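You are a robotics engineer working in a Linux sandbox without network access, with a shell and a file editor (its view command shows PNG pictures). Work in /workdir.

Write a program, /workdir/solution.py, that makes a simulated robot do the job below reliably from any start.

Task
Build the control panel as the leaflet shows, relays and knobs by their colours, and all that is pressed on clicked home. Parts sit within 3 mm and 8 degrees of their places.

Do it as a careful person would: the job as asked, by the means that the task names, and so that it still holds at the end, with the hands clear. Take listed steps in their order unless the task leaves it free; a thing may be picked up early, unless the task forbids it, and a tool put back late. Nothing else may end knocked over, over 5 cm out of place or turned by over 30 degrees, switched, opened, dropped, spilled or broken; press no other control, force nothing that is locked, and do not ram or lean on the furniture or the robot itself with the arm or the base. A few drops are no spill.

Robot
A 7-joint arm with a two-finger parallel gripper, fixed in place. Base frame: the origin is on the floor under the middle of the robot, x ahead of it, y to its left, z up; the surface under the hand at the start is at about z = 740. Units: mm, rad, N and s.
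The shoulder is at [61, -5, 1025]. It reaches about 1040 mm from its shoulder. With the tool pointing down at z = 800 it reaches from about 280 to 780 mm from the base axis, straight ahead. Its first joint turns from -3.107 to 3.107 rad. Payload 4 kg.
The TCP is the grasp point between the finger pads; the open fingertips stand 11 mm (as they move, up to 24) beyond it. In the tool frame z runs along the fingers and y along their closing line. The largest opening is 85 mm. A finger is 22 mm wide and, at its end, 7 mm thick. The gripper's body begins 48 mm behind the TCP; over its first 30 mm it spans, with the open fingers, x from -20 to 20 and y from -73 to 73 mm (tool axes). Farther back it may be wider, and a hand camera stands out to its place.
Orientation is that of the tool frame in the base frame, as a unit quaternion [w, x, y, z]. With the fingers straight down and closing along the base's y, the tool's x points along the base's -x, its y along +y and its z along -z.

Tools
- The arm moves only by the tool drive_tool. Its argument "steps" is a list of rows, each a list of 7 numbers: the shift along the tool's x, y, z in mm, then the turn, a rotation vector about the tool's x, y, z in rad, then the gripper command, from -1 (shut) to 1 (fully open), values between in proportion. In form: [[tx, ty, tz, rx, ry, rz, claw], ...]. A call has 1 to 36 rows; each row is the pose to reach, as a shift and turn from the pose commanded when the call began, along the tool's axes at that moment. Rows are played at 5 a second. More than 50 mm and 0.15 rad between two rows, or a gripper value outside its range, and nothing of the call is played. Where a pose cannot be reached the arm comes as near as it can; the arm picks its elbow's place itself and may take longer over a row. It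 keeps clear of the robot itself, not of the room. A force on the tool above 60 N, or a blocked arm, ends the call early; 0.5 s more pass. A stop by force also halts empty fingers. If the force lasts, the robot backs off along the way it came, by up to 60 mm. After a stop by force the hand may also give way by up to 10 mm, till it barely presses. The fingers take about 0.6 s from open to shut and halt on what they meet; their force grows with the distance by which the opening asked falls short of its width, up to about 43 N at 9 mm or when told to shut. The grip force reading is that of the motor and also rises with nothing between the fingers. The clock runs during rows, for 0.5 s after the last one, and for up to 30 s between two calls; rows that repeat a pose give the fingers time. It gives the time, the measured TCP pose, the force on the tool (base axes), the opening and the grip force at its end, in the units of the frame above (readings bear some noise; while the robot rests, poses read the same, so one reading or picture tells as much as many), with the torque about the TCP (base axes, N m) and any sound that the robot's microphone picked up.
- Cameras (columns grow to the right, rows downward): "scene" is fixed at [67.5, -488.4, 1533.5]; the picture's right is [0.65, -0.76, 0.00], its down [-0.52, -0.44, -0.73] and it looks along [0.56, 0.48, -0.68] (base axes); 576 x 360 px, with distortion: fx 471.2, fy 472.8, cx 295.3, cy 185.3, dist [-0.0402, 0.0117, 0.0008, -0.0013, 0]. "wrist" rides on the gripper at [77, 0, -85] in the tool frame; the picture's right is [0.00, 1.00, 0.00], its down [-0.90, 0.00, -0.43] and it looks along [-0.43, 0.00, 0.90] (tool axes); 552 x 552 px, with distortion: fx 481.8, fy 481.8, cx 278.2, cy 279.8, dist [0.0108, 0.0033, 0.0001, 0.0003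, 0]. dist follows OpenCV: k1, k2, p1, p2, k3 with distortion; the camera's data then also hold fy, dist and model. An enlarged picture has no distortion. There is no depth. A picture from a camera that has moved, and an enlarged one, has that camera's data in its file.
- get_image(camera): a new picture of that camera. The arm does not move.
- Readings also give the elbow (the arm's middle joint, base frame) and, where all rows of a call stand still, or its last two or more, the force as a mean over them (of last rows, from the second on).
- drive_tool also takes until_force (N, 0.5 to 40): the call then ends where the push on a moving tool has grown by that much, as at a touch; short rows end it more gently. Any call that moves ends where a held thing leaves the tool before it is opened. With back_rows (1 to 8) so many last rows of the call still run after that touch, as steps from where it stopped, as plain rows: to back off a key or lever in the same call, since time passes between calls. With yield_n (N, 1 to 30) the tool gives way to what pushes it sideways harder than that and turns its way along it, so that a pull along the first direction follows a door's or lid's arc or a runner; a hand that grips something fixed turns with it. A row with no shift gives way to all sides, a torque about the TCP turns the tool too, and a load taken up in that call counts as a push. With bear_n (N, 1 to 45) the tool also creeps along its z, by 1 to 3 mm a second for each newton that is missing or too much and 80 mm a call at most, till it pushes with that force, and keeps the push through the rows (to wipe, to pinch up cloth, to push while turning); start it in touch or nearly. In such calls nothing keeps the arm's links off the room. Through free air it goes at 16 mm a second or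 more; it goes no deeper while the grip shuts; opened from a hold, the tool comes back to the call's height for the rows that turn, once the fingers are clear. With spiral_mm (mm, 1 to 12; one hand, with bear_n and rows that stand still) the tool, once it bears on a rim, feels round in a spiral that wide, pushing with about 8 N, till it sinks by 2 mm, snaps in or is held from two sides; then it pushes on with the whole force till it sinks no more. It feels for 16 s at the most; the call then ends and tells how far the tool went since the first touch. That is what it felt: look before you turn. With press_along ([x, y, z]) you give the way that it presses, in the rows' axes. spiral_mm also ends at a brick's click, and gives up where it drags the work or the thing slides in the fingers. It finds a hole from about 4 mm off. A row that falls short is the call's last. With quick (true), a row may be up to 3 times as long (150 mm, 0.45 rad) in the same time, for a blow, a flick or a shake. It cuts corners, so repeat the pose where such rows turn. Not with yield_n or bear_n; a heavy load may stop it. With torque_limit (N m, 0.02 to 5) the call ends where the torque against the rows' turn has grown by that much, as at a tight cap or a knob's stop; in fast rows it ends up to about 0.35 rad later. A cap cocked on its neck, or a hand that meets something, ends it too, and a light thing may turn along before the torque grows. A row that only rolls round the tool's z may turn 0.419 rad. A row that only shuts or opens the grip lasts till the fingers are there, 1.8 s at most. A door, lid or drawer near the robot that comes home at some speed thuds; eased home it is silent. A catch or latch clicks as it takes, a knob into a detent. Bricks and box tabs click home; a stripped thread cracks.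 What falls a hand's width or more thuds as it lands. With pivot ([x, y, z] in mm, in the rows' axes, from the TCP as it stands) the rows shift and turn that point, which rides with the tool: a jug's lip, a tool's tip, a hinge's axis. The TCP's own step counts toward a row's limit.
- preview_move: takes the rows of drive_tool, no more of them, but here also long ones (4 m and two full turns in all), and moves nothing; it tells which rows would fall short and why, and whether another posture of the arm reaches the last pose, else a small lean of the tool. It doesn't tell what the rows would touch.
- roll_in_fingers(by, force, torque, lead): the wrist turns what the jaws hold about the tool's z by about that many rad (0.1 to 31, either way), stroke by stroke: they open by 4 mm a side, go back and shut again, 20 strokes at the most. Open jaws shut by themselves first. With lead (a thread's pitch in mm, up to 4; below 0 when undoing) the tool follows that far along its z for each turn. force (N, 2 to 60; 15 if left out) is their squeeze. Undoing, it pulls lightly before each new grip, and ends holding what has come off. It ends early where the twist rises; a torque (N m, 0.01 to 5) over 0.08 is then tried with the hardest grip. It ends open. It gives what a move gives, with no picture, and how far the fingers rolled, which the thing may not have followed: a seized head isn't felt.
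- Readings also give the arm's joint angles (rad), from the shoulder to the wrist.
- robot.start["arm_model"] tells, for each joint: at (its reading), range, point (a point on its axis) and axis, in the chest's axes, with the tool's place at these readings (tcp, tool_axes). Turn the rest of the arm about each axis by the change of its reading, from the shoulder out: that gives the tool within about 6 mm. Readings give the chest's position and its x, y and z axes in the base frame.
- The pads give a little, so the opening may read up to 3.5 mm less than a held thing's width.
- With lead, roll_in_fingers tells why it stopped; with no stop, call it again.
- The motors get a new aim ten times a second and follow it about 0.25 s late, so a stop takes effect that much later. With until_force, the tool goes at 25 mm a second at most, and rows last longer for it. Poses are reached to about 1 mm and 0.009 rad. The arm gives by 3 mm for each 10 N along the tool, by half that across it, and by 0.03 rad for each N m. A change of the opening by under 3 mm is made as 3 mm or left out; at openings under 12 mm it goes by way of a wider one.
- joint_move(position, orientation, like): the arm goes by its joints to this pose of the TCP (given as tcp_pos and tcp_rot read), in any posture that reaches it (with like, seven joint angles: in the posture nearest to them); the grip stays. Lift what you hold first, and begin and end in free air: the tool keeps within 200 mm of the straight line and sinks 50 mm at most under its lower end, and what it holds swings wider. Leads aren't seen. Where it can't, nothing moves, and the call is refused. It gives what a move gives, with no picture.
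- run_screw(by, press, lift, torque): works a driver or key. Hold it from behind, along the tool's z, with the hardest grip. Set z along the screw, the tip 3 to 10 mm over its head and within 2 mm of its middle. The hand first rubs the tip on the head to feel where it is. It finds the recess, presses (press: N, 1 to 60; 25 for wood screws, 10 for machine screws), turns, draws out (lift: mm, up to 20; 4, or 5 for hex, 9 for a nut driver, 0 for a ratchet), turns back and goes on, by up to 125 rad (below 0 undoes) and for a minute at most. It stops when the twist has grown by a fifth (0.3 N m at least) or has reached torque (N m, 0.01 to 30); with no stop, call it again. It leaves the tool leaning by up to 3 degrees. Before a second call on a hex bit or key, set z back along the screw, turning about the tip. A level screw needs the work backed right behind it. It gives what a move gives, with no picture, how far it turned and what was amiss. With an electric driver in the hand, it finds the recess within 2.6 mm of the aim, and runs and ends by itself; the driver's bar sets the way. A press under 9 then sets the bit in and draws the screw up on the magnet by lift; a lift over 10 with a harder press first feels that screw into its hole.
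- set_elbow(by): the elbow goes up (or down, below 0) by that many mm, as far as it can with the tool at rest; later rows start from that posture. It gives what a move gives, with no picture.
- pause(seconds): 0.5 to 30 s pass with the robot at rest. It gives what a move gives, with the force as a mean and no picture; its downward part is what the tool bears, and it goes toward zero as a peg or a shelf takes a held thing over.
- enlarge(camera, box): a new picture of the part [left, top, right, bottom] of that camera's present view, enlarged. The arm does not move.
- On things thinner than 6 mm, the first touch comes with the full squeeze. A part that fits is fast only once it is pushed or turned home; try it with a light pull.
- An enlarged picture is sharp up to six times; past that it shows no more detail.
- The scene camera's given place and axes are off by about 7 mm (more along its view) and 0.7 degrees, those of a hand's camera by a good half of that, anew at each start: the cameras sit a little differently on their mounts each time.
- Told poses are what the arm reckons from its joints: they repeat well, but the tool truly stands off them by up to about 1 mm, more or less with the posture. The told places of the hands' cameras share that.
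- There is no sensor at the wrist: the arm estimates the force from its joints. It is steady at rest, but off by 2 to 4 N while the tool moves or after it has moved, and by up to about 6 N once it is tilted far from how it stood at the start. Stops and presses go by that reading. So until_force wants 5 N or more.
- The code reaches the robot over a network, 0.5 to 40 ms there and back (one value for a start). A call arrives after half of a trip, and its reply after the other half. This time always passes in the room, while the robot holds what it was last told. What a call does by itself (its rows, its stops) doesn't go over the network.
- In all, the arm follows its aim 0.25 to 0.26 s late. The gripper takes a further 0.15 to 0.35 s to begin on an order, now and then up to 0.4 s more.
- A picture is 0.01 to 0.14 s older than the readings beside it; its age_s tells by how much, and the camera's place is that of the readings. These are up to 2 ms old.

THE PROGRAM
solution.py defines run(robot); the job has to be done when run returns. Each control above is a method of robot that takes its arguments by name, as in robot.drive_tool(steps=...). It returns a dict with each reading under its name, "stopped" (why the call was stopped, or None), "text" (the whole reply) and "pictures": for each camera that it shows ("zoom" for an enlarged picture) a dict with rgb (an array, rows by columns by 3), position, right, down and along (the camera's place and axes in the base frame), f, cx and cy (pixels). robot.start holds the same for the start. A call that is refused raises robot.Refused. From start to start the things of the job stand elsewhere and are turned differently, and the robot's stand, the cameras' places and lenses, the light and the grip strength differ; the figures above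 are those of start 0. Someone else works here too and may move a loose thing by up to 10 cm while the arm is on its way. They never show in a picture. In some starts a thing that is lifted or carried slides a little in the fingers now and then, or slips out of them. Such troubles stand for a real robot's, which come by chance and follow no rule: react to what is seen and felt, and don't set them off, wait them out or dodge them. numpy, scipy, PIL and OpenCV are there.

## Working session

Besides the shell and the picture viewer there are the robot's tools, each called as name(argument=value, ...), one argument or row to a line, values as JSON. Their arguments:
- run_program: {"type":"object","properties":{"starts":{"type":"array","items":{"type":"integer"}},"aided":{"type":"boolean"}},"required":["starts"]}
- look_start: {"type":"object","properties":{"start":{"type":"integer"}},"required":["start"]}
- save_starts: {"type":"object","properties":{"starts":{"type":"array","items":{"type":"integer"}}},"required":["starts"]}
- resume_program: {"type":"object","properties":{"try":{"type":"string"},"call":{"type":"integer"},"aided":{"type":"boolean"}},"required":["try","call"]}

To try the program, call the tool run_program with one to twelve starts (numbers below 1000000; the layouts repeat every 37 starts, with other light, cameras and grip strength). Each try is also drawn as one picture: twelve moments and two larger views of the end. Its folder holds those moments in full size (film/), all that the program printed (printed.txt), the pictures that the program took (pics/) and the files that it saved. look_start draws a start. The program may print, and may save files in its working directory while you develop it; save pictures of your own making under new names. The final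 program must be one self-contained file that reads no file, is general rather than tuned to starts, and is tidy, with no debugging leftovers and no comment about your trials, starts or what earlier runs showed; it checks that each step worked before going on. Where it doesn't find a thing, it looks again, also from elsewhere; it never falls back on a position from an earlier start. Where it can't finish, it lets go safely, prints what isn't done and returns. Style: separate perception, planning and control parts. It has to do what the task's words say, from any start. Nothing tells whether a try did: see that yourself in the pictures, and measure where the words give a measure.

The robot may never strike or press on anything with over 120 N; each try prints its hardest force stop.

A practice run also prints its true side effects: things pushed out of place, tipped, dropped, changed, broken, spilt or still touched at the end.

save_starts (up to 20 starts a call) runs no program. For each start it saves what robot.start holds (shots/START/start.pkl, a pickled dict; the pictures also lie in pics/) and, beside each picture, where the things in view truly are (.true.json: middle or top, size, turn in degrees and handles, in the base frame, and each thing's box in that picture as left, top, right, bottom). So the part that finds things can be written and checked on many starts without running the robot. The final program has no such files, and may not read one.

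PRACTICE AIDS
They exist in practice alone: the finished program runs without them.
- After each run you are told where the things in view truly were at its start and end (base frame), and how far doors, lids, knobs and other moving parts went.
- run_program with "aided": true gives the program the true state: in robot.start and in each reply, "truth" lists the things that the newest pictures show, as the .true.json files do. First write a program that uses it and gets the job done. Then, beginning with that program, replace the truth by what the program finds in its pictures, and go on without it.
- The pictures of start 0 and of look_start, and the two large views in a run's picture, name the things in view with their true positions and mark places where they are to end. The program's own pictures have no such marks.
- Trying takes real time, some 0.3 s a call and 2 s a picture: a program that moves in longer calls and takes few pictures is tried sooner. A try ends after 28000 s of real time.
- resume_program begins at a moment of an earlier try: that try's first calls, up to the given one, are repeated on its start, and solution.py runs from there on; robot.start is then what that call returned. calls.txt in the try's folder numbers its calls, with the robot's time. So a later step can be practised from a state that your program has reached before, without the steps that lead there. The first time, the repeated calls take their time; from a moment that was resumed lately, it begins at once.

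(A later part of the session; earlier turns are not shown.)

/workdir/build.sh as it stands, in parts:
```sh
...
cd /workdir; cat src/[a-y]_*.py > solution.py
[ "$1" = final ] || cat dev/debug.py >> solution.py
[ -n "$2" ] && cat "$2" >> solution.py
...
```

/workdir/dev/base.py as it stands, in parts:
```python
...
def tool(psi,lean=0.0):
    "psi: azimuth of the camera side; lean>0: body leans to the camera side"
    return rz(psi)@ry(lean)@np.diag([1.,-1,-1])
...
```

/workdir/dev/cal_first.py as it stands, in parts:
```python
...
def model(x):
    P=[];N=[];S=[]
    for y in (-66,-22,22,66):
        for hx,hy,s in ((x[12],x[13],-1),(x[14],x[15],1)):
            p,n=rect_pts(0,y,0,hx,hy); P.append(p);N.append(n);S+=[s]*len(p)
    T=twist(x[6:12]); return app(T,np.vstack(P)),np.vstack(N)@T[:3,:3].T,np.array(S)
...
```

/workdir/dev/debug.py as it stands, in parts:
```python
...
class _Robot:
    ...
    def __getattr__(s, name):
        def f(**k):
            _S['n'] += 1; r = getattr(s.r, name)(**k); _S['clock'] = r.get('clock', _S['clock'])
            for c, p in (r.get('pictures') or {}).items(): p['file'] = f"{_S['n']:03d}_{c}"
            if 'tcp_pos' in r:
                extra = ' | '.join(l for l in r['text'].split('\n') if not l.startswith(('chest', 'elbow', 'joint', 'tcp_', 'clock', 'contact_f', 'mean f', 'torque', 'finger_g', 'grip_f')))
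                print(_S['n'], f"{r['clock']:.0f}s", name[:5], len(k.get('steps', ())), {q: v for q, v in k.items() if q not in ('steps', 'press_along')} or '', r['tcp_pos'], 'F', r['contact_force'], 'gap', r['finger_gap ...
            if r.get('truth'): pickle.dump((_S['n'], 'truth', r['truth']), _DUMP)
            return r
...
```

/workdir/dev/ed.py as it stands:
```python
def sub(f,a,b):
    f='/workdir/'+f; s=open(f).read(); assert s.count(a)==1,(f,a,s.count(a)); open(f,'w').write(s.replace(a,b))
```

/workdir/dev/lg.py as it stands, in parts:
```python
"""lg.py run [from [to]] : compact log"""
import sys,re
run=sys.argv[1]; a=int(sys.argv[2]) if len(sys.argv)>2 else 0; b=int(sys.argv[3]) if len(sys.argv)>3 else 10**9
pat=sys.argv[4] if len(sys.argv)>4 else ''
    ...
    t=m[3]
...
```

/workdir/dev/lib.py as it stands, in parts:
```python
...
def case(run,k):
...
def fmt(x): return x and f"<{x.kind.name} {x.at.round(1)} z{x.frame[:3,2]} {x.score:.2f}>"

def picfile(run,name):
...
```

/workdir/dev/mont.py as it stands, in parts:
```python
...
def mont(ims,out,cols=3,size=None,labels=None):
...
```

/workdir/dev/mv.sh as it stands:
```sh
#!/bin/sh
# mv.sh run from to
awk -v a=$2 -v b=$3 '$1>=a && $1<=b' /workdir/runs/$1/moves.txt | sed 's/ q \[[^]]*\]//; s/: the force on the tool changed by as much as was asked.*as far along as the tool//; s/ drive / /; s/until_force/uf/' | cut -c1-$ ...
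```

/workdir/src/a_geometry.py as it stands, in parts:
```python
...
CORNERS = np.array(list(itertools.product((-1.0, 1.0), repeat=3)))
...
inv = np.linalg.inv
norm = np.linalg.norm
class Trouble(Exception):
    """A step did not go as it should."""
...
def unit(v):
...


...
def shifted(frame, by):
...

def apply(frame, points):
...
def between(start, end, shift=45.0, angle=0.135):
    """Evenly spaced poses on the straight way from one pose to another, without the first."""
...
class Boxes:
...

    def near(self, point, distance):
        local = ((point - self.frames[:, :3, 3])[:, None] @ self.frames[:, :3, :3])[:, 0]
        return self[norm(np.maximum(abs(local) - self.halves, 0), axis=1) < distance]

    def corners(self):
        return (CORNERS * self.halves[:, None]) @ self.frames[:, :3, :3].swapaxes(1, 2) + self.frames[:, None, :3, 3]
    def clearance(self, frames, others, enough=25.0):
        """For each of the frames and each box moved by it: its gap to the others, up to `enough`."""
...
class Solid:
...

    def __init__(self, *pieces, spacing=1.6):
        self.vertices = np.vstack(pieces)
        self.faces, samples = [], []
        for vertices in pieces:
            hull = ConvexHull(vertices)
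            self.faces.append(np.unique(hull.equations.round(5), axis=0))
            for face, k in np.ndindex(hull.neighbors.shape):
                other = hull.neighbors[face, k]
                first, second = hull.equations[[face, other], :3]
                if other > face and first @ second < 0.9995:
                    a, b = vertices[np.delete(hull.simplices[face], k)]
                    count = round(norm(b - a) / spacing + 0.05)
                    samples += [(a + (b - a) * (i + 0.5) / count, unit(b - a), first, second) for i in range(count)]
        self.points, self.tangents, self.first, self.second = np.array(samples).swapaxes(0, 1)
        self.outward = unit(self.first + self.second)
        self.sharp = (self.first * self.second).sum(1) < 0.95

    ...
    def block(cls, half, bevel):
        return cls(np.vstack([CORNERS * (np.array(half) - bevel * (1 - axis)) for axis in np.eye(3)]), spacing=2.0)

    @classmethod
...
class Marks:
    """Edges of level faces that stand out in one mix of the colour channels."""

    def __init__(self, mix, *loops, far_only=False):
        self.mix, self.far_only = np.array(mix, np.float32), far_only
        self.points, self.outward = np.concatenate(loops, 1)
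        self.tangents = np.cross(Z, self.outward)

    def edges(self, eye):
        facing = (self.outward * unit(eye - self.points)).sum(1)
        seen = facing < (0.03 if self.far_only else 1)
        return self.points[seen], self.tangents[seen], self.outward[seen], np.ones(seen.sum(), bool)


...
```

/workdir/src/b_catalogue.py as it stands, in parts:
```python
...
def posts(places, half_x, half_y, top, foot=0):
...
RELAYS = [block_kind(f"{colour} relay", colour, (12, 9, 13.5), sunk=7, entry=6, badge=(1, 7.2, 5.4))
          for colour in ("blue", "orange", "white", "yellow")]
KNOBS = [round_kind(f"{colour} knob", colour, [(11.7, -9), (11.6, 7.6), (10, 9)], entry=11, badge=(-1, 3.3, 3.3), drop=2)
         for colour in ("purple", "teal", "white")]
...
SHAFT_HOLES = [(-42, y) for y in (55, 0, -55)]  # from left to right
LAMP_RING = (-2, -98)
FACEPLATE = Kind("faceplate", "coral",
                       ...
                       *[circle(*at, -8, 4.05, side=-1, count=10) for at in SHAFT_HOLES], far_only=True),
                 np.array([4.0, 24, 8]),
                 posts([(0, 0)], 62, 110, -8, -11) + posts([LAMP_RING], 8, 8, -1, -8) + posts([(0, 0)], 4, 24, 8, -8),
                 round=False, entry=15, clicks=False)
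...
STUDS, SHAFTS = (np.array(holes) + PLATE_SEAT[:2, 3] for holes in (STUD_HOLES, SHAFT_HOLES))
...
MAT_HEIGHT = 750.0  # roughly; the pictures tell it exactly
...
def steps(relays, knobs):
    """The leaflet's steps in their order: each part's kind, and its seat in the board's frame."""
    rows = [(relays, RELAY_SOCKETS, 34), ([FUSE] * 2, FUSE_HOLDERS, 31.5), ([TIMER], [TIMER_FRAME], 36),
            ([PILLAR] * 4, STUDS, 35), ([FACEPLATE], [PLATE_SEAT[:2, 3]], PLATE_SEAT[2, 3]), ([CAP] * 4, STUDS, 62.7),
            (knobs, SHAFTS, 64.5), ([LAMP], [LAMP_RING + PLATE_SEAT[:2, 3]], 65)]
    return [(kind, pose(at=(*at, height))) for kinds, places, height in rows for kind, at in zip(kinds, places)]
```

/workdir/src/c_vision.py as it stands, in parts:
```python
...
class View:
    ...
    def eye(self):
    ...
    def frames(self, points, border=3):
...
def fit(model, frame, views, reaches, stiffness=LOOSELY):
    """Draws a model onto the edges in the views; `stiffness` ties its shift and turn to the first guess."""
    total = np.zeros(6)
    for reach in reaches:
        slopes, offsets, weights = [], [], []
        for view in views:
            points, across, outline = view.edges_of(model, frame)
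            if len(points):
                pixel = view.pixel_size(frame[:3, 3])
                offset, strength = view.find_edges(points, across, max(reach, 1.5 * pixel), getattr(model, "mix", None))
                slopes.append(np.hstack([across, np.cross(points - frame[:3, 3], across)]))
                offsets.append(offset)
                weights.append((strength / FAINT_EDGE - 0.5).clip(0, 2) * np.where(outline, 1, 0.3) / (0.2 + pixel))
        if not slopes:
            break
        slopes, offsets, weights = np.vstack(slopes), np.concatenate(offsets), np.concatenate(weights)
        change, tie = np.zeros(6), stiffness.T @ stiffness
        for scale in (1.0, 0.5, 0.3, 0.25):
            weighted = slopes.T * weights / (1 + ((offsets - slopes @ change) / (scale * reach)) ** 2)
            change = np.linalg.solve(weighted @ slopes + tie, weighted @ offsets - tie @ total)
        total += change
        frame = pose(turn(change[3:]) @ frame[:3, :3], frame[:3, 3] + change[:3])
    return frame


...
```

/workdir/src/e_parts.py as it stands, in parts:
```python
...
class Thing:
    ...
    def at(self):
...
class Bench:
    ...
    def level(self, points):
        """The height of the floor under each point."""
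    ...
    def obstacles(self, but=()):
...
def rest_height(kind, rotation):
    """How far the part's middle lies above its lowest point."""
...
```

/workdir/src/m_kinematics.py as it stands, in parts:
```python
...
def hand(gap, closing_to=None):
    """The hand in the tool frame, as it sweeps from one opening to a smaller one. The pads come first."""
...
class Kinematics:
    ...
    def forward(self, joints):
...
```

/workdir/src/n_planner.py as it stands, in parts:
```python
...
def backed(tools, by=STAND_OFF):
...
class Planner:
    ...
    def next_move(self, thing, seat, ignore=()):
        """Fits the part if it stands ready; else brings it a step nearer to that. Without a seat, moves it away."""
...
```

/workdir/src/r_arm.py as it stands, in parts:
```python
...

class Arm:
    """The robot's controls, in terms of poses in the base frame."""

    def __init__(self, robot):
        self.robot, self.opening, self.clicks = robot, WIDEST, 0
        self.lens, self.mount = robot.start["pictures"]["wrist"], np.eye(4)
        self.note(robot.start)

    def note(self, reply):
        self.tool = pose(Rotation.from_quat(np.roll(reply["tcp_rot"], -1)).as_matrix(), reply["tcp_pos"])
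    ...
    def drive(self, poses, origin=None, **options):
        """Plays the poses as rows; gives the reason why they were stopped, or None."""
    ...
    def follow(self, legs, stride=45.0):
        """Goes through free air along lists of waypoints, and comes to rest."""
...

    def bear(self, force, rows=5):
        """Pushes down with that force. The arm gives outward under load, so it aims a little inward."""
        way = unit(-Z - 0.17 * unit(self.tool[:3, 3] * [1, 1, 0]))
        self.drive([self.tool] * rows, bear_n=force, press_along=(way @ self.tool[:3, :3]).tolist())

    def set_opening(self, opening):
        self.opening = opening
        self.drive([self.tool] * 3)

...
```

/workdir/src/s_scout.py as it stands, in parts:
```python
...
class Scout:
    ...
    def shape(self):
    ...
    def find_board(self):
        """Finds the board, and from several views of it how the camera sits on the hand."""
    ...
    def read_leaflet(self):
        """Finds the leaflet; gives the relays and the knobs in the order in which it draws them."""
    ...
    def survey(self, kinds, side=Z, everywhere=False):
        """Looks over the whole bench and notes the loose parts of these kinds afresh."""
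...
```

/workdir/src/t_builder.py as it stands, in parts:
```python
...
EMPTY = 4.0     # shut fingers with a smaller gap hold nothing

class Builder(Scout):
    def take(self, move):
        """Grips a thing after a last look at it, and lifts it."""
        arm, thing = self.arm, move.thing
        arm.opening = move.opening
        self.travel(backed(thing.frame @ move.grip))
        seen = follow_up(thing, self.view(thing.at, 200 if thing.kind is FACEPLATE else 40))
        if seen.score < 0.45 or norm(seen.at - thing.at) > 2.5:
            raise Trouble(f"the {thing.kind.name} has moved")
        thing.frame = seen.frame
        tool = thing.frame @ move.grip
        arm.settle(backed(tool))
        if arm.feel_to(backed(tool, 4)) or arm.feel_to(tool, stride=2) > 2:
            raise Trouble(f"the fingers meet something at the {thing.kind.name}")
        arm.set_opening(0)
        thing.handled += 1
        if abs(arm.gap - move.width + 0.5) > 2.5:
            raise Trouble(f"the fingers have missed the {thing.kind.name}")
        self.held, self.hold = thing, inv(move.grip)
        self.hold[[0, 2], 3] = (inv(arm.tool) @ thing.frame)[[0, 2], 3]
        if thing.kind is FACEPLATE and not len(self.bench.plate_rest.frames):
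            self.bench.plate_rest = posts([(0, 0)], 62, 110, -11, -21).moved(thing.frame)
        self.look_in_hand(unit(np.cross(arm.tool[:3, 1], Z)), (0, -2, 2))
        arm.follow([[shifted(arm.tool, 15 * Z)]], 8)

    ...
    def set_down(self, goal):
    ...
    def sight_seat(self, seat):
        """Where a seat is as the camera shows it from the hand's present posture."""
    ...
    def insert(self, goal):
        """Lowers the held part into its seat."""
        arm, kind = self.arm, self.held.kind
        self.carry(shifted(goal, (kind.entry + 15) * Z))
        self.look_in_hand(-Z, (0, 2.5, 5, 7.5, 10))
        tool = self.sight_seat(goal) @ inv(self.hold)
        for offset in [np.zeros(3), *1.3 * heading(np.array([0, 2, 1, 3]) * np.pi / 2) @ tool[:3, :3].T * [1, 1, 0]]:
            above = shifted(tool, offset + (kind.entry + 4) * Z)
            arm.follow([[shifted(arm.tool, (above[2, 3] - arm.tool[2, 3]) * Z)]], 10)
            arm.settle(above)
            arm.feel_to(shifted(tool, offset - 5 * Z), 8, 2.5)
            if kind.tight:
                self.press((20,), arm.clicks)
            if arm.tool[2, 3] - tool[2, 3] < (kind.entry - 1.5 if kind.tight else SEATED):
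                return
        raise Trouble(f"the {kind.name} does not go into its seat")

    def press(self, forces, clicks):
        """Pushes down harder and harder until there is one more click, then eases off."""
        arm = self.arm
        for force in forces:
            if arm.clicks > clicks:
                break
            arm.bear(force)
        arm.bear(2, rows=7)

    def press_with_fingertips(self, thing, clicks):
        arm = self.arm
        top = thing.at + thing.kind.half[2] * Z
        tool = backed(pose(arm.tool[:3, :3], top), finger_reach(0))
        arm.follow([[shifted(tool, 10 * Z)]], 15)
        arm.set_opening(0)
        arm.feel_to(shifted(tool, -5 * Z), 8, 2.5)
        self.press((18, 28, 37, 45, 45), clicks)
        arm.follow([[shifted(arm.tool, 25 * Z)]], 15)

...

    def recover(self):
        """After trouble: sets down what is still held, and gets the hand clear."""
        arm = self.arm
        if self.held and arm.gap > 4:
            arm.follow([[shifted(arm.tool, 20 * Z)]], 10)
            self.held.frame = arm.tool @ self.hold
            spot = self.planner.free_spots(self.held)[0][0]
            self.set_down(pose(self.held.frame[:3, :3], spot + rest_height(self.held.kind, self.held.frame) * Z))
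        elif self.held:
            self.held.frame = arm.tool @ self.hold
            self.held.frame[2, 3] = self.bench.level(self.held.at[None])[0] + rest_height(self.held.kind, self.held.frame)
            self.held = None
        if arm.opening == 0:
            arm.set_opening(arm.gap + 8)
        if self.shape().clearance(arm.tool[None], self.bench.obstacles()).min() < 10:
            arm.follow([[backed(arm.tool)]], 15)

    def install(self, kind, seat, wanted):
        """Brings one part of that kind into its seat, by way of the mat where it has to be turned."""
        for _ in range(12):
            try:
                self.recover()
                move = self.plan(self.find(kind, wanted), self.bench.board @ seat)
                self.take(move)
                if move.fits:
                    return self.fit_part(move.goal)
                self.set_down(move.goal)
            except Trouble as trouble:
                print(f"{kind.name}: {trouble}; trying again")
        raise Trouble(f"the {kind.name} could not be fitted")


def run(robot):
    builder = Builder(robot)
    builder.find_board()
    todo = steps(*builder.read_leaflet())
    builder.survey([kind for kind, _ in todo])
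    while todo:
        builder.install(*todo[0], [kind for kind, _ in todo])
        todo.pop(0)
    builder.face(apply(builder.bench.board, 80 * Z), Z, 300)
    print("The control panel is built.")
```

```bash
cd /workdir
dev/mv.sh 018_start1 546 551 130; dev/mv.sh 018_start5 529 543 130; echo; dev/mv.sh 018_start5 640 646 130;  python dev/lg.py 018_start5 635 660 | cut -c1-170; echo; python dev/lg.py 018_start5 188 200 | cut -c1-170;  python dev/lg.py 018_start0 87 100 | cut -c1-170; dev/mv.sh 018_start0 1297 1302 250
```

```text
546 861s 1  [542.8, 279.8, 824.4] F [0.7, 1.1, 0.2] gap 19.1 
547 861s 1  [542.4, 279.2, 824.2] F [1.4, 1.1, 0.1] gap 19.1 
548 864s 8 {'uf': 8.0} [542.7, 279.9, 792.7] F [1.8, 0.8, 0.3] gap 19.1 
549 864s 2 {'uf': 8.0} [543.4, 279.2, 789.6] F [1.6, 1.5, 0.7] gap 19.1 
550 866s 3  [543.4, 279.1, 789.5] F [1.5, 1.1, -0.1] gap 10.1 
551 868s 3  [543.5, 279.1, 789.5] F [1.7, 1.5, -0.1] gap 18.3 
529 809s 8 {'uf': 8.0} [693.5, 376.3, 793.8] F [0.9, -2.5, 1.6] gap 19.5 
530 810s 3 {'uf': 8.0} [692.8, 376.9, 790.0] F [-0.2, -1.9, 1.0] gap 19.5 
531 812s 3  [692.3, 377.3, 790.3] F [-1.3, -1.5, 0.2] gap 9.9 
533 813s 4  [692.3, 377.0, 804.9] F [-0.7, -2.2, -0.9] gap 9.9 
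534 817s 16  [630.6, 104.9, 863.2] F [-0.1, -2.3, -1.5] gap 9.9 
537 818s 4  [630.7, 104.3, 851.6] F [-1.1, -1.3, -1.3] gap 9.9 
538 819s 1  [631.5, 105.3, 852.4] F [-1.7, -1.8, -1.8] gap 9.9 
539 820s 1  [630.6, 104.5, 851.8] F [-1.4, -2.0, -1.3] gap 9.9 
540 822s 10 {'uf': 8} [631.2, 105.2, 832.3] F [-1.3, -2.7, 2.7] gap 9.9 stopped in row 10 got
541 824s 3  [631.2, 105.2, 832.3] F [-1.0, -2.6, 2.5] gap 18.3 
542 825s 5  [630.9, 100.2, 866.5] F [0.2, -3.0, -1.1] gap 18.3 

640 962s 9  [723.0, 194.4, 812.2] F [-0.1, -2.6, -0.5] gap 27.9 
642 963s 6  [724.9, 194.3, 812.9] F [0.0, -1.7, 0.0] gap 27.9 
643 964s 1  [725.1, 194.5, 813.2] F [-0.1, -1.6, -0.6] gap 27.9 
644 966s 8 {'uf': 8.0} [724.6, 195.1, 785.0] F [0.0, -0.5, 5.5] gap 27.9 
645 968s 4 {'uf': 8.0} [725.2, 194.2, 785.0] F [4.1, -2.2, 2.6] gap 27.9 stopped in row 4 got
646 969s 5  [723.9, 194.7, 819.6] F [-0.3, -1.2, -0.7] gap 27.9 
639 find_parts#165: (<cap [724 194.3 757.7] 0.94>)
639 measure#166: <cap [724 194.4 757.7] 0.94>
639 next_move#167: <move 0/0 w16+12 c2.0 hold[0 0 20] to[583.1 11.2 812.9] up1 fits=True>
641 follow_up#168 (<cap [724 194.4 757.7] 0.94>) -> <[724.3 194.3 757.7] 0.91>
645 take () RAISES Trouble('the fingers meet something at the cap')
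650 find_parts#169: (<cap [723.8 194.3 757.7] 0.96>)
650 measure#170: <cap [723.8 194.3 757.7] 0.95>
650 next_move#171: <move 0/0 w16+12 c2.0 hold[0 0 20] to[583.1 11.2 812.9] up1 fits=True>
652 follow_up#172 (<cap [723.8 194.3 757.7] 0.95>) -> <[723.9 194.3 757.7] 0.91>
658 in_fingers#173 (<cap [723.9 194.9 757.7] 0.95>) -> <[724 194.9 757.7] 0.87>

192 find_parts#52: (<white relay [672.2 -145.5 759.2] z[0.98 0.2 -0] 0.87>)
192 measure#53: <white relay [672.2 -145.5 759.2] z[-0.98 -0.2 0] 0.88>
192 next_move#54: <move 38/52 w24+12 c5.2 hold[0 0 25] to[628.2 -85.7 763.7] up1 fits=False>
194 follow_up#55 (<white relay [672.2 -145.5 759.2] z[-0.98 -0.2 0] 0.88>) -> <[671.5 -141.7 759.2] z[-0.95 -0.32 0] 0.05>
194 take () RAISES Trouble('the white relay has moved')
198 find_parts#56: (<white relay [696 -209.1 759.2] z[0.97 0.25 0] 0.81>)
198 measure#57: <white relay [696 -209.1 759.2] z[-0.97 -0.25 -0] 0.81>
198 next_move#58: <move 45/45 w24+12 c4.8 hold[-2 0 25.6] to[628.2 -85.7 763.7] up1 fits=False>
200 follow_up#59 (<white relay [696 -209.1 759.2] z[-0.97 -0.25 -0] 0.81>) -> <[696 -209.3 759.2] z[-0.97 -0.24 -0] 0.86>
91 find_parts#28: (<yellow relay [684.2 -365.3 759] z[0.74 0.67 -0] 0.89>)
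91 measure#29: <yellow relay [684.2 -365.3 759] z[-0.74 -0.67 0] 0.89>
91 next_move#30: <move 38/52 w24+12 c4.7 hold[0 0 25] to[493 -111.2 763.5] up1 fits=False>
93 follow_up#31 (<yellow relay [684.2 -365.3 759] z[-0.74 -0.67 0] 0.89>) -> <[684 -365.1 759] z[-0.85 -0.53 0] 0.05>
93 take () RAISES Trouble('the yellow relay has moved')
97 find_parts#32: (<yellow relay [698.1 -307.6 759] z[0.7 0.71 -0] 0.87>)
97 measure#33: <yellow relay [698.1 -307.6 759] z[-0.7 -0.71 0] 0.87>
97 next_move#34: <move 45/45 w24+12 c4.7 hold[2 0 25.6] to[552.5 188.9 763.5] up1 fits=False>
99 follow_up#35 (<yellow relay [698.1 -307.6 759] z[-0.7 -0.71 0] 0.87>) -> <[697.9 -307.4 759] z[-0.71 -0.71 -0] 0.87>
1297 1915s 1  [628.7, -91.3, 849.9] F [-0.4, 0.0, 0.6] gap 14.8 stops so far: 1, the hardest at 60 N
1298 1916s 7 {'uf': 8} [628.0, -92.1, 845.5] F [0.1, 0.5, 2.7] gap 14.8 stops so far: 1, the hardest at 60 N | stopped in row 5 got
1299 1918s 3  [628.5, -92.1, 850.0] F [-0.3, 0.9, 0.4] gap 14.8 stops so far: 1, the hardest at 60 N
1300 1918s 1  [628.4, -89.8, 849.4] F [-0.6, 0.5, 1.4] gap 14.8 stops so far: 1, the hardest at 60 N
1301 1919s 1  [628.9, -89.9, 850.8] F [-0.5, 0.7, 0.3] gap 14.8 stops so far: 1, the hardest at 60 N
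1302 1921s 7 {'uf': 8} [628.9, -89.6, 845.3] F [-1.0, 1.1, 1.9] gap 14.8 stops so far: 1, the hardest at 60 N | stopped in row 6 got
```

```bash
cd /workdir && cat > dev/st.py <<'E'
"""st.py runs... : in-hand changes and seat sightings"""
import sys,re,numpy as np
np.set_printoptions(precision=2,suppress=True)
def vec(s): return np.array(s.split(),float)
for run in sys.argv[1:]:
    out=[];seats=[]
    for l in open(f'/workdir/runs/{run}/log.txt'):
        m=re.match(r'\[(\d+) .*in_fingers#(\d+) \(<(.*?) \[(.*?)\] z\[(.*?)\].*-> <.*? \[(.*?)\] z\[(.*?)\] (.*?)>',l)
        if m:
            d=vec(m[6])-vec(m[4]); a=np.linalg.norm(vec(m[7])-vec(m[5]))
            if np.linalg.norm(d)>0.9 or a>0.035 or float(m[8])<0.72: out.append(f"{m[1]}#{m[2]} {m[3]} {d} a{a:.2f} s{m[8]}")
        m=re.match(r'.*sight_seat.*? \(\[(.*?)\].*-> \[(.*?)\]',l)
        if m: d=vec(m[2])-vec(m[1]); seats.append(f"{d[0]:.1f},{d[1]:.1f}")
    print(run,'\n ','\n  '.join(out)); print(' seats',' '.join(seats))
E
python dev/st.py 018_start5 018_start1 018_start0; for s in 5 1 0; do grep "heard" runs/018_start$s/moves.txt | sed 's/\[[^]]*\]//g; s/drive//; s/ F .*heard://; s/ [0-9]*s //' | tr -d "{}'" | sed 's/bear_n: //' | tr '\n' ';'; echo; done
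```

```text
018_start5 
  98#32 yellow relay [ 0.  -0.9  0. ] a0.01 s0.90
  256#72 fuse carrier [ 0.3 -1.   0. ] a0.01 s0.82
  326#89 fuse carrier [-0.5 -1.8  0. ] a0.01 s0.87
  399#107 timer module [ 0.  0. -2.] a0.00 s0.89
 seats 0.0,-0.3 0.2,-0.2 0.3,-0.1 0.1,0.2 0.5,0.0 0.6,0.2 0.6,0.1 0.4,0.3 0.5,0.1 0.5,0.4 0.6,0.4 0.0,0.0 0.5,0.1 0.0,0.1 0.4,0.4 0.7,0.1 0.8,-0.3 1.0,0.0 0.5,0.5 0.0,0.3 0.0,0.0 0.0,0.2
018_start1 
  48#20 orange relay [-0.1 -0.9  0. ] a0.01 s0.72
  269#73 fuse carrier [0. 1. 0.] a0.00 s0.92
 seats 0.0,0.1 0.1,-0.1 0.0,0.2 0.0,0.3 0.6,0.2 0.4,0.3 0.2,0.1 0.6,0.2 0.3,-0.2 0.7,0.4 0.1,0.2
018_start0 
  127#42 yellow relay [ 0.   0.  -3.3] a0.01 s0.83
  175#53 blue relay [ 0.  -1.5  0. ] a0.01 s0.84
  275#77 fuse carrier [-0.7  0.9  0. ] a0.00 s0.87
  328#93 fuse carrier [ 0.2 -0.1  0. ] a0.00 s0.59
  816#214 purple knob [ 0.3 -0.2  0. ] a0.00 s0.69
  980#252 lamp lens [ 0.   0.  -1.1] a0.00 s0.82
  1152#276 lamp lens [0. 0. 1.] a0.01 s0.81
 seats 0.0,-0.2 0.2,-0.2 0.3,-0.2 0.2,-0.1 0.6,0.0 0.3,0.1 0.6,-0.1 0.4,0.1 0.4,0.1 0.8,0.0 0.9,0.0 0.0,0.0 0.4,-0.1 0.0,0.0 0.6,-0.1 0.5,-0.1 0.9,-0.3 1.1,-0.2 0.6,0.1 0.0,0.0 0.0,0.0 0.0,-0.4 0.0,0.0 0.0,0.0 0.0,-0.3 0.0,0.0 0.0,-0.1 0.0,-0.4 0.0,-0.3
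63 5 28  snap;133 5 37  snap;184 5 37  snap;240 5 28  snap;291 5 37  snap;361 5 37  snap;420 5 37  snap;570 5 28  snap;600 5 18  snap;631 5 28  snap;672 5 18  snap;703 5 28  snap;734 5 28  snap;764 5 18  snap;903 5 28  snap;
82 5 28  snap;114 5 37  snap;184 5 37  snap;253 5 28  snap;302 5 18  snap;369 5 28  snap;440 5 28  snap;
83 5 37  snap;140 5 37  snap;208 5 28  snap;259 5 28  snap;308 5 18  snap;381 5 28  snap;439 5 37  snap | stops so far: 1, the hardest at 60 N | stopped in row 3: the force on the tool passed its limit at 60 N (the readings are from after the stop); the commanded pose is now the measured one;627 5 28  snap | stops so far: 1, the hardest at 60 N;658 5 28  snap | stops so far: 1, the hardest at 60 N;689 5 28  snap | stops so far: 1, the hardest at 60 N;738 5 28  snap | stops so far: 1, the hardest at 60 N;769 5 28  snap | stops so far: 1, the hardest at 60 N;800 5 28  snap | stops so far: 1, the hardest at 60 N;830 5 18  snap | stops so far: 1, the hardest at 60 N;
```

```bash
cd /workdir && cat > /tmp/t.py <<'E'
import sys; sys.path.insert(0,'dev'); exec(open('dev/lib.py').read())
r='018_start5'
for k in (167,171):
    (pl,thing,seat),_=case(r,k); m=pl.next_move(thing,seat); T=thing.frame@m.grip; print(T)
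    if k==167: T[:3,3]=724.6,195.1,785
    print(hand(27.9).clearance(T[None],pl.bench.obstacles(but=[thing])))
    print([(t.kind.name,apply(inv(T),t.at+t.kind.half[2]*Z)) for t in pl.bench.fitted if norm(t.at-T[:3,3])<70])
mont([picfile(r,n) for n in (641,652,658)],'/tmp/a.png',3,400)
E
python /tmp/t.py; dev/mv.sh 018_start5 653 657 130;  dev/mv.sh 018_start5 128 135 100
```

```text
[[  1.     0.    -0.   724.02]
 [  0.    -1.     0.   194.35]
 [  0.    -0.    -1.   777.73]
 [  0.     0.     0.     1.  ]]
[[11.21 11.21 17.21 17.21 11.62 11.65 11.61 11.64 25.   25.   25.   25.  ]]
[('spacer pillar', array([-45.64,  -8.24, -17.13])), ('retaining cap', array([-45.64,  -8.24, -35.43]))]
[[  0.99   0.16   0.   723.83]
 [  0.16  -0.99  -0.   194.35]
 [  0.     0.    -1.   777.72]
 [  0.     0.     0.     1.  ]]
[[ 3.93  3.93  9.93  9.93 13.27  6.93 11.11  6.93 25.   25.   25.   25.  ]]
[('timer module', array([-59.2 ,  36.25, -26.51])), ('spacer pillar', array([-42.93, -15.85, -24.41])), ('retaining cap', array([-42.93, -15.85, -42.71]))]
653 980s 2  [723.6, 194.5, 813.3] F [0.0, -1.4, -0.4] gap 27.9 
654 980s 1  [724.4, 193.6, 812.2] F [1.2, -1.7, 1.1] gap 27.9 
655 983s 8 {'uf': 8.0} [723.5, 194.3, 781.7] F [-0.6, -2.6, 1.2] gap 27.9 
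656 984s 2 {'uf': 8.0} [724.7, 194.8, 777.4] F [0.1, -2.3, 1.1] gap 27.9 
657 985s 3  [724.7, 194.8, 777.4] F [0.1, -2.2, 1.0] gap 15.6 
128 210s 3  [628.1, 128.4, 830.7] F [-0.8, -2.6, -0.1] gap 25.5 
129 212s 3  [628.1, 128.4, 830.7] F [-0.8, -2.6, 0.0] gap 0.0 
130 214s 6 {'uf': 8} [627.8, 129.2, 821.9] F [-0.3, -3.4, 2.4] gap 0.0 stopped in row 6 got
131 215s 5 {'bear_n': 18} [627.8, 129.1, 821.4] F [-4.2, -3.5, 19.1] gap 0.0 
132 217s 5 {'bear_n': 28} [627.6, 129.2, 821.2] F [-5.2, -3.8, 29.4] gap 0.0 
133 218s 5 {'bear_n': 37} [627.3, 129.0, 820.8] F [-7.3, -4.0, 39.9] gap 0.0 heard: snap
134 220s 7 {'bear_n': 2} [627.6, 129.1, 821.0] F [-1.2, -2.2, 1.7] gap 0.0 
135 221s 4  [627.0, 129.1, 846.0] F [-1.7, -1.5, -0.3] gap 0.0 
```

View /tmp/a.png

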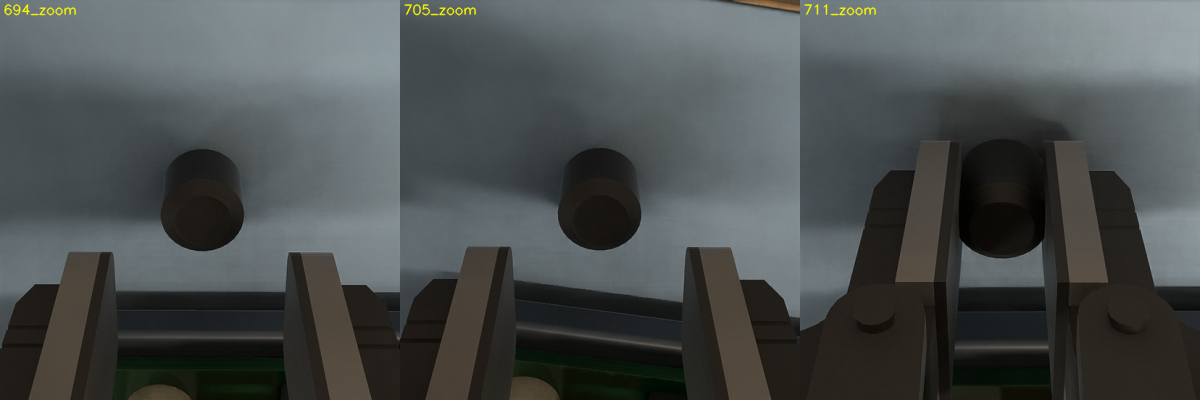

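```bash
cd /workdir && grep -E "^(644|655) " runs/018_start5/moves.txt | cut -c1-200;  python dev/lg.py 018_start5 543 645 'next_move|sight' | cut -c1-170
```

```text
644 966s drive 8 {'until_force': 8.0} [724.6, 195.1, 785.0] F [0.0, -0.5, 5.5] gap 27.9 q [ 0.31  1.19  0.11  0.67 -0.11  1.29 -1.03] 
655 983s drive 8 {'until_force': 8.0} [723.5, 194.3, 781.7] F [-0.6, -2.6, 1.2] gap 27.9 q [ 0.28  1.19 -0.01  0.68  0.02  1.27 -0.31] 
547 next_move#146: <move 0/0 w16+12 c2.0 hold[0 0 20] to[679 203.3 812.9] up1 fits=True>
559 sight_seat ([679 203.3 812.9]r[0 0 15.1]) -> [679.5 203.4 812.9]r[0 0 15.1]
578 next_move#153: <move 0/0 w16+12 c1.9 hold[0 0 20] to[679.1 11.3 812.9] up1 fits=True>
590 sight_seat ([679.1 11.3 812.9]r[0 0 -29.9]) -> [679.1 11.4 812.9]r[0 0 -29.9]
608 next_move#160: <move 0/0 w16+12 c1.9 hold[0 0 20] to[583 203.2 812.9] up1 fits=True>
620 sight_seat ([583 203.2 812.9]r[0 0 -59.9]) -> [583.4 203.6 812.9]r[0 0 -59.9]
639 next_move#167: <move 0/0 w16+12 c2.0 hold[0 0 20] to[583.1 11.2 812.9] up1 fits=True>
```

```bash
cd /workdir && cat > /tmp/t.py <<'E'
import sys; sys.path.insert(0,'dev'); exec(open('dev/lib.py').read())
r='018_start5'
(pl,thing,seat),_=case(r,167); K=pl.kinematics
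for l in open(f'runs/{r}/moves.txt'):
    n=int(l.split()[0])
    if 640<=n<=659:
        q=np.array(re.search(r'q \[(.*?)\]',l)[1].split(),float); T=K.forward(q[None])[0]
        print(n,q,T[:3,3],'x',T[:3,0],'z',T[:3,2], hand(27.9).clearance(T[None],pl.bench.obstacles(but=[thing])).min().round(1))
for k in (168,172,173):
    a,_=case(r,k); v=[x for x in a if isinstance(x,View)][0]; print(k,v.file,v.frame[:3,0],v.eye, picfile(r,v.file))
print([fmt(t) for t in pl.bench.loose]); print(pl.bench.plate_rest.corners()[0][[0,-1]])
E
python /tmp/t.py
```

```text
640 [ 0.28  1.16 -0.02  0.65  0.01  1.34 -0.29] [719.42 197.86 809.21] x [ 1.    0.   -0.01] z [-0.01  0.01 -1.  ] 14.3
642 [ 0.31  1.17  0.12  0.62 -0.11  1.36 -1.04] [726.34 191.11 810.97] x [ 0.7  -0.72  0.  ] z [-0. -0. -1.] 8.4
643 [ 0.32  1.16  0.12  0.64 -0.11  1.35 -1.04] [722.35 196.52 811.81] x [ 0.7  -0.71  0.  ] z [-0. -0. -1.] 4.5
644 [ 0.31  1.19  0.11  0.67 -0.11  1.29 -1.03] [723.42 192.74 781.89] x [ 0.7  -0.71 -0.01] z [-0.01  0.   -1.  ] -8.8
645 [ 0.31  1.19  0.12  0.66 -0.11  1.3  -1.03] [725.57 188.78 784.98] x [ 0.7  -0.71  0.  ] z [-0.   -0.01 -1.  ] -5.7
646 [ 0.31  1.15  0.12  0.64 -0.11  1.36 -1.04] [723.27 189.8  818.72] x [ 0.69 -0.72 -0.  ] z [-0. -0. -1.] 5.3
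647 [ 0.88  1.05  0.41  1.01  0.38  1.15 -1.17] [668.14 264.61 864.01] x [ 0.82 -0.18  0.54] z [ 0.4  -0.51 -0.77] 25.0
649 [ 0.19  0.87  0.04  1.01 -0.23  1.11 -0.9 ] [711.37 169.64 899.6 ] x [ 0.69 -0.73 -0.06] z [ 0.13  0.2  -0.97] 25.0
651 [ 0.27  1.16 -0.04  0.64  0.04  1.34 -0.14] [724.96 192.63 812.59] x [0.99 0.15 0.  ] z [ 0. -0. -1.] 15.7
653 [ 0.28  1.16 -0.02  0.64  0.01  1.34 -0.3 ] [723.1  198.9  812.26] x [ 1.   -0.01 -0.  ] z [-0.    0.01 -1.  ] 18.2
654 [ 0.28  1.16 -0.01  0.63  0.02  1.35 -0.31] [726.01 191.65 815.18] x [ 1.   -0.02  0.  ] z [ 0.   -0.01 -1.  ] 19.4
655 [ 0.28  1.19 -0.01  0.68  0.02  1.27 -0.31] [724.42 191.49 779.23] x [ 1.   -0.02  0.  ] z [ 0.   -0.01 -1.  ] 5.2
656 [ 0.28  1.2  -0.02  0.66  0.01  1.28 -0.3 ] [724.56 199.57 778.48] x [ 1.   -0.01 -0.  ] z [-0.    0.01 -1.  ] 4.5
657 [ 0.28  1.2  -0.02  0.66  0.01  1.28 -0.3 ] [724.56 199.57 778.48] x [ 1.   -0.01 -0.  ] z [-0.    0.01 -1.  ] 4.5
659 [ 0.28  1.18 -0.02  0.65  0.01  1.31 -0.3 ] [724.04 199.29 795.36] x [ 1.   -0.01 -0.  ] z [-0.    0.01 -1.  ] 10.6
168 641_zoom [ 0.   -1.   -0.01] [803.72 194.15 900.59] /workdir/runs/018_start5/pics/694_zoom.png
172 652_zoom [ 0.15 -0.99 -0.01] [803.27 206.25 900.49] /workdir/runs/018_start5/pics/705_zoom.png
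173 658_zoom [-0.01 -1.   -0.01] [805.22 193.41 865.68] /workdir/runs/018_start5/pics/711_zoom.png
['<purple knob [ 545.  -118.9  759.2] z[0. 0. 1.] 0.95>', '<teal knob [504.3  11.5 759.2] z[-0.  0. -1.] 0.94>', '<retaining cap [724.  194.4 757.7] z[ 0. -0.  1.] 0.94>', '<white knob [ 633.4 -172.8  759.2] z[-0.  0.  1.] 0.77>', '<lamp lens [ 742.9 -283.9  757.7] z[-0.43  0.9  -0.  ] 0.70>', '<white relay [447.2 441.2 762.2] z[ 0.01  1.   -0.  ] 0.62>']
[[631.   269.17 749.53]
 [754.83 489.25 759.81]]
```

```bash
cd /workdir && python - <<'E'
import sys; sys.path.insert(0,'dev')
from ed import sub
f='src/a_geometry.py'
sub(f,'''    def near(self, point, distance):
        local = ((point - self.frames[:, :3, 3])[:, None] @ self.frames[:, :3, :3])[:, 0]
        return self[norm(np.maximum(abs(local) - self.halves, 0), axis=1) < distance]

''','')
sub(f,'''    def __init__(self, *pieces, spacing=1.6):
        self.vertices = np.vstack(pieces)
''','''    mix = None

    def __init__(self, *pieces, spacing=1.6, symmetric=True):
        self.vertices, self.symmetric = np.vstack(pieces), symmetric
''')
sub(f,'''        return cls(np.vstack([CORNERS * (np.array(half) - bevel * (1 - axis)) for axis in np.eye(3)]), spacing=2.0)
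''','''        vertices = np.vstack([CORNERS * (np.array(half) - bevel * (1 - axis)) for axis in np.eye(3)])
        return cls(vertices, spacing=2.0, symmetric=False)
''')
sub(f,'''colour channels."""

''','''colour channels."""

    symmetric = False

''')
f='src/c_vision.py'
s=open(f).read().replace('getattr(model, "mix", None)','model.mix'); open(f,'w').write(s)
sub(f,'''        change, tie = np.zeros(6), stiffness.T @ stiffness
''','''        change, tie = np.zeros(6), stiffness.T @ stiffness
        spin = np.append(np.zeros(3), 1e4 * model.symmetric * frame[:3, 2])
''')
sub(f,"np.linalg.solve(weighted @ slopes + tie, ","np.linalg.solve(weighted @ slopes + tie + np.outer(spin, spin), ")
f='src/b_catalogue.py'
sub(f,"LAMP_RING = (-2, -98)","LAMP_RING = (0, -96)")
sub(f,"np.array([4.0, 24, 8])","np.array([5.0, 24, 8])")
sub(f,"posts([(0, 0)], 4, 24, 8, -8)","posts([(0, 0)], 5, 24, 8, -8)")
sub(f,"(knobs, SHAFTS, 64.5)","(knobs, SHAFTS, 64)")
f='src/r_arm.py'
s=open(f).read(); a=s.index('    def bear('); b=s.index('    def set_opening')
s=s[:a]+'''    def press(self, force, till_click=False):
        """Pushes down step by step, up to that force or a click, and eases off again.

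        The arm gives outward under load, so it aims a little inward.
        """
        way = -Z - 0.22 * unit(self.tool[:3, 3] * [1, 1, 0])
        clicks, height, sent = self.clicks, self.tool[2, 3], 0.0
        while sent < 32 and self.force[2] < force - 1.5 and not (till_click and self.clicks > clicks):
            step = min(GIVE * (force - self.force[2]), 3.0)
            if self.drive([shifted(self.tool, share * step * way) for share in (0.5, 1, 1, 1)]):
                return
            sent += step
        self.drive(between(self.tool, shifted(self.tool, (height - self.tool[2, 3] - sent) * way), 4))

'''+s[b:]
s=s.replace('''class Arm:
''','''GIVE = 0.3  # how far the arm gives under a push, for each newton


class Arm:
''')
open(f,'w').write(s)
f='src/t_builder.py'
s=open(f).read(); a=s.index('    def press(self'); b=s.index('    def press_with_fingertips')
s=s[:a]+s[b:]
a=s.index('    def recover'); b=s.index('    def install')
s=s[:a]+'''    def recover(self):
        """After trouble: puts back what is still held, and gets the hand clear."""
        arm, thing = self.arm, self.held
        if thing:
            arm.set_opening(0)
            if arm.gap > EMPTY:
                arm.follow([[shifted(arm.tool, 15 * Z)]], 10)
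                return self.set_down(self.origin)
            thing.frame, self.held = arm.tool @ self.hold, None
            thing.frame[2, 3] = self.bench.level(thing.at[None])[0] + rest_height(thing.kind, thing.frame)
        if arm.opening == 0 and arm.gap > EMPTY:
            arm.set_opening(arm.gap + 8)
        if self.shape().clearance(arm.tool[None], self.bench.obstacles()).min() < 6:
            arm.follow([[backed(arm.tool)]], 15)

'''+s[b:]
s=s[:s.index('def run(')]+'''def run(robot):
    builder, todo = Builder(robot), steps(RELAYS, KNOBS)
    try:
        builder.find_board()
        todo = steps(*builder.read_leaflet())
        builder.survey([kind for kind, _ in todo])
        while todo:
            builder.install(*todo[0], [kind for kind, _ in todo])
            todo.pop(0)
        print("The control panel is built.")
    except (Trouble, Missing) as trouble:
        print(f"Stopped: {trouble}. Not fitted: {', '.join(kind.name for kind, _ in todo)}.")
    builder.withdraw()
'''
open(f,'w').write(s)
sub(f,'''        raise Trouble(f"the {kind.name} could not be fitted")
''','''        raise Trouble(f"the {kind.name} could not be fitted")

    def withdraw(self):
        """Ends with the hand empty and well above the work."""
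        for _ in range(3):
            try:
                self.recover()
                return self.arm.follow([[shifted(self.arm.tool, max(MAT_HEIGHT + 200 - self.arm.tool[2, 3], 0) * Z)]])
            except Trouble as trouble:
                print(f"While drawing back: {trouble}.")
''')
sub(f,"self.press((20,), arm.clicks)","arm.press(21)")
sub(f,"        self.press((18, 28, 37, 45, 45), clicks)\n","        if arm.clicks == clicks:\n            arm.press(52, till_click=True)\n")
sub(f,"self.held, self.hold = thing, inv(move.grip)","self.held, self.hold, self.origin = thing, inv(move.grip), thing.frame")
sub(f,'''class Builder(Scout):
''','''class Builder(Scout):
    """Moves the parts."""

    origin = None  # where the held part was taken

''')
sub('dev/debug.py',"l.startswith(('chest',","l.startswith(('stops so', 'chest',")
E
./build.sh; nproc
```

```text
1636 solution.py
2
```

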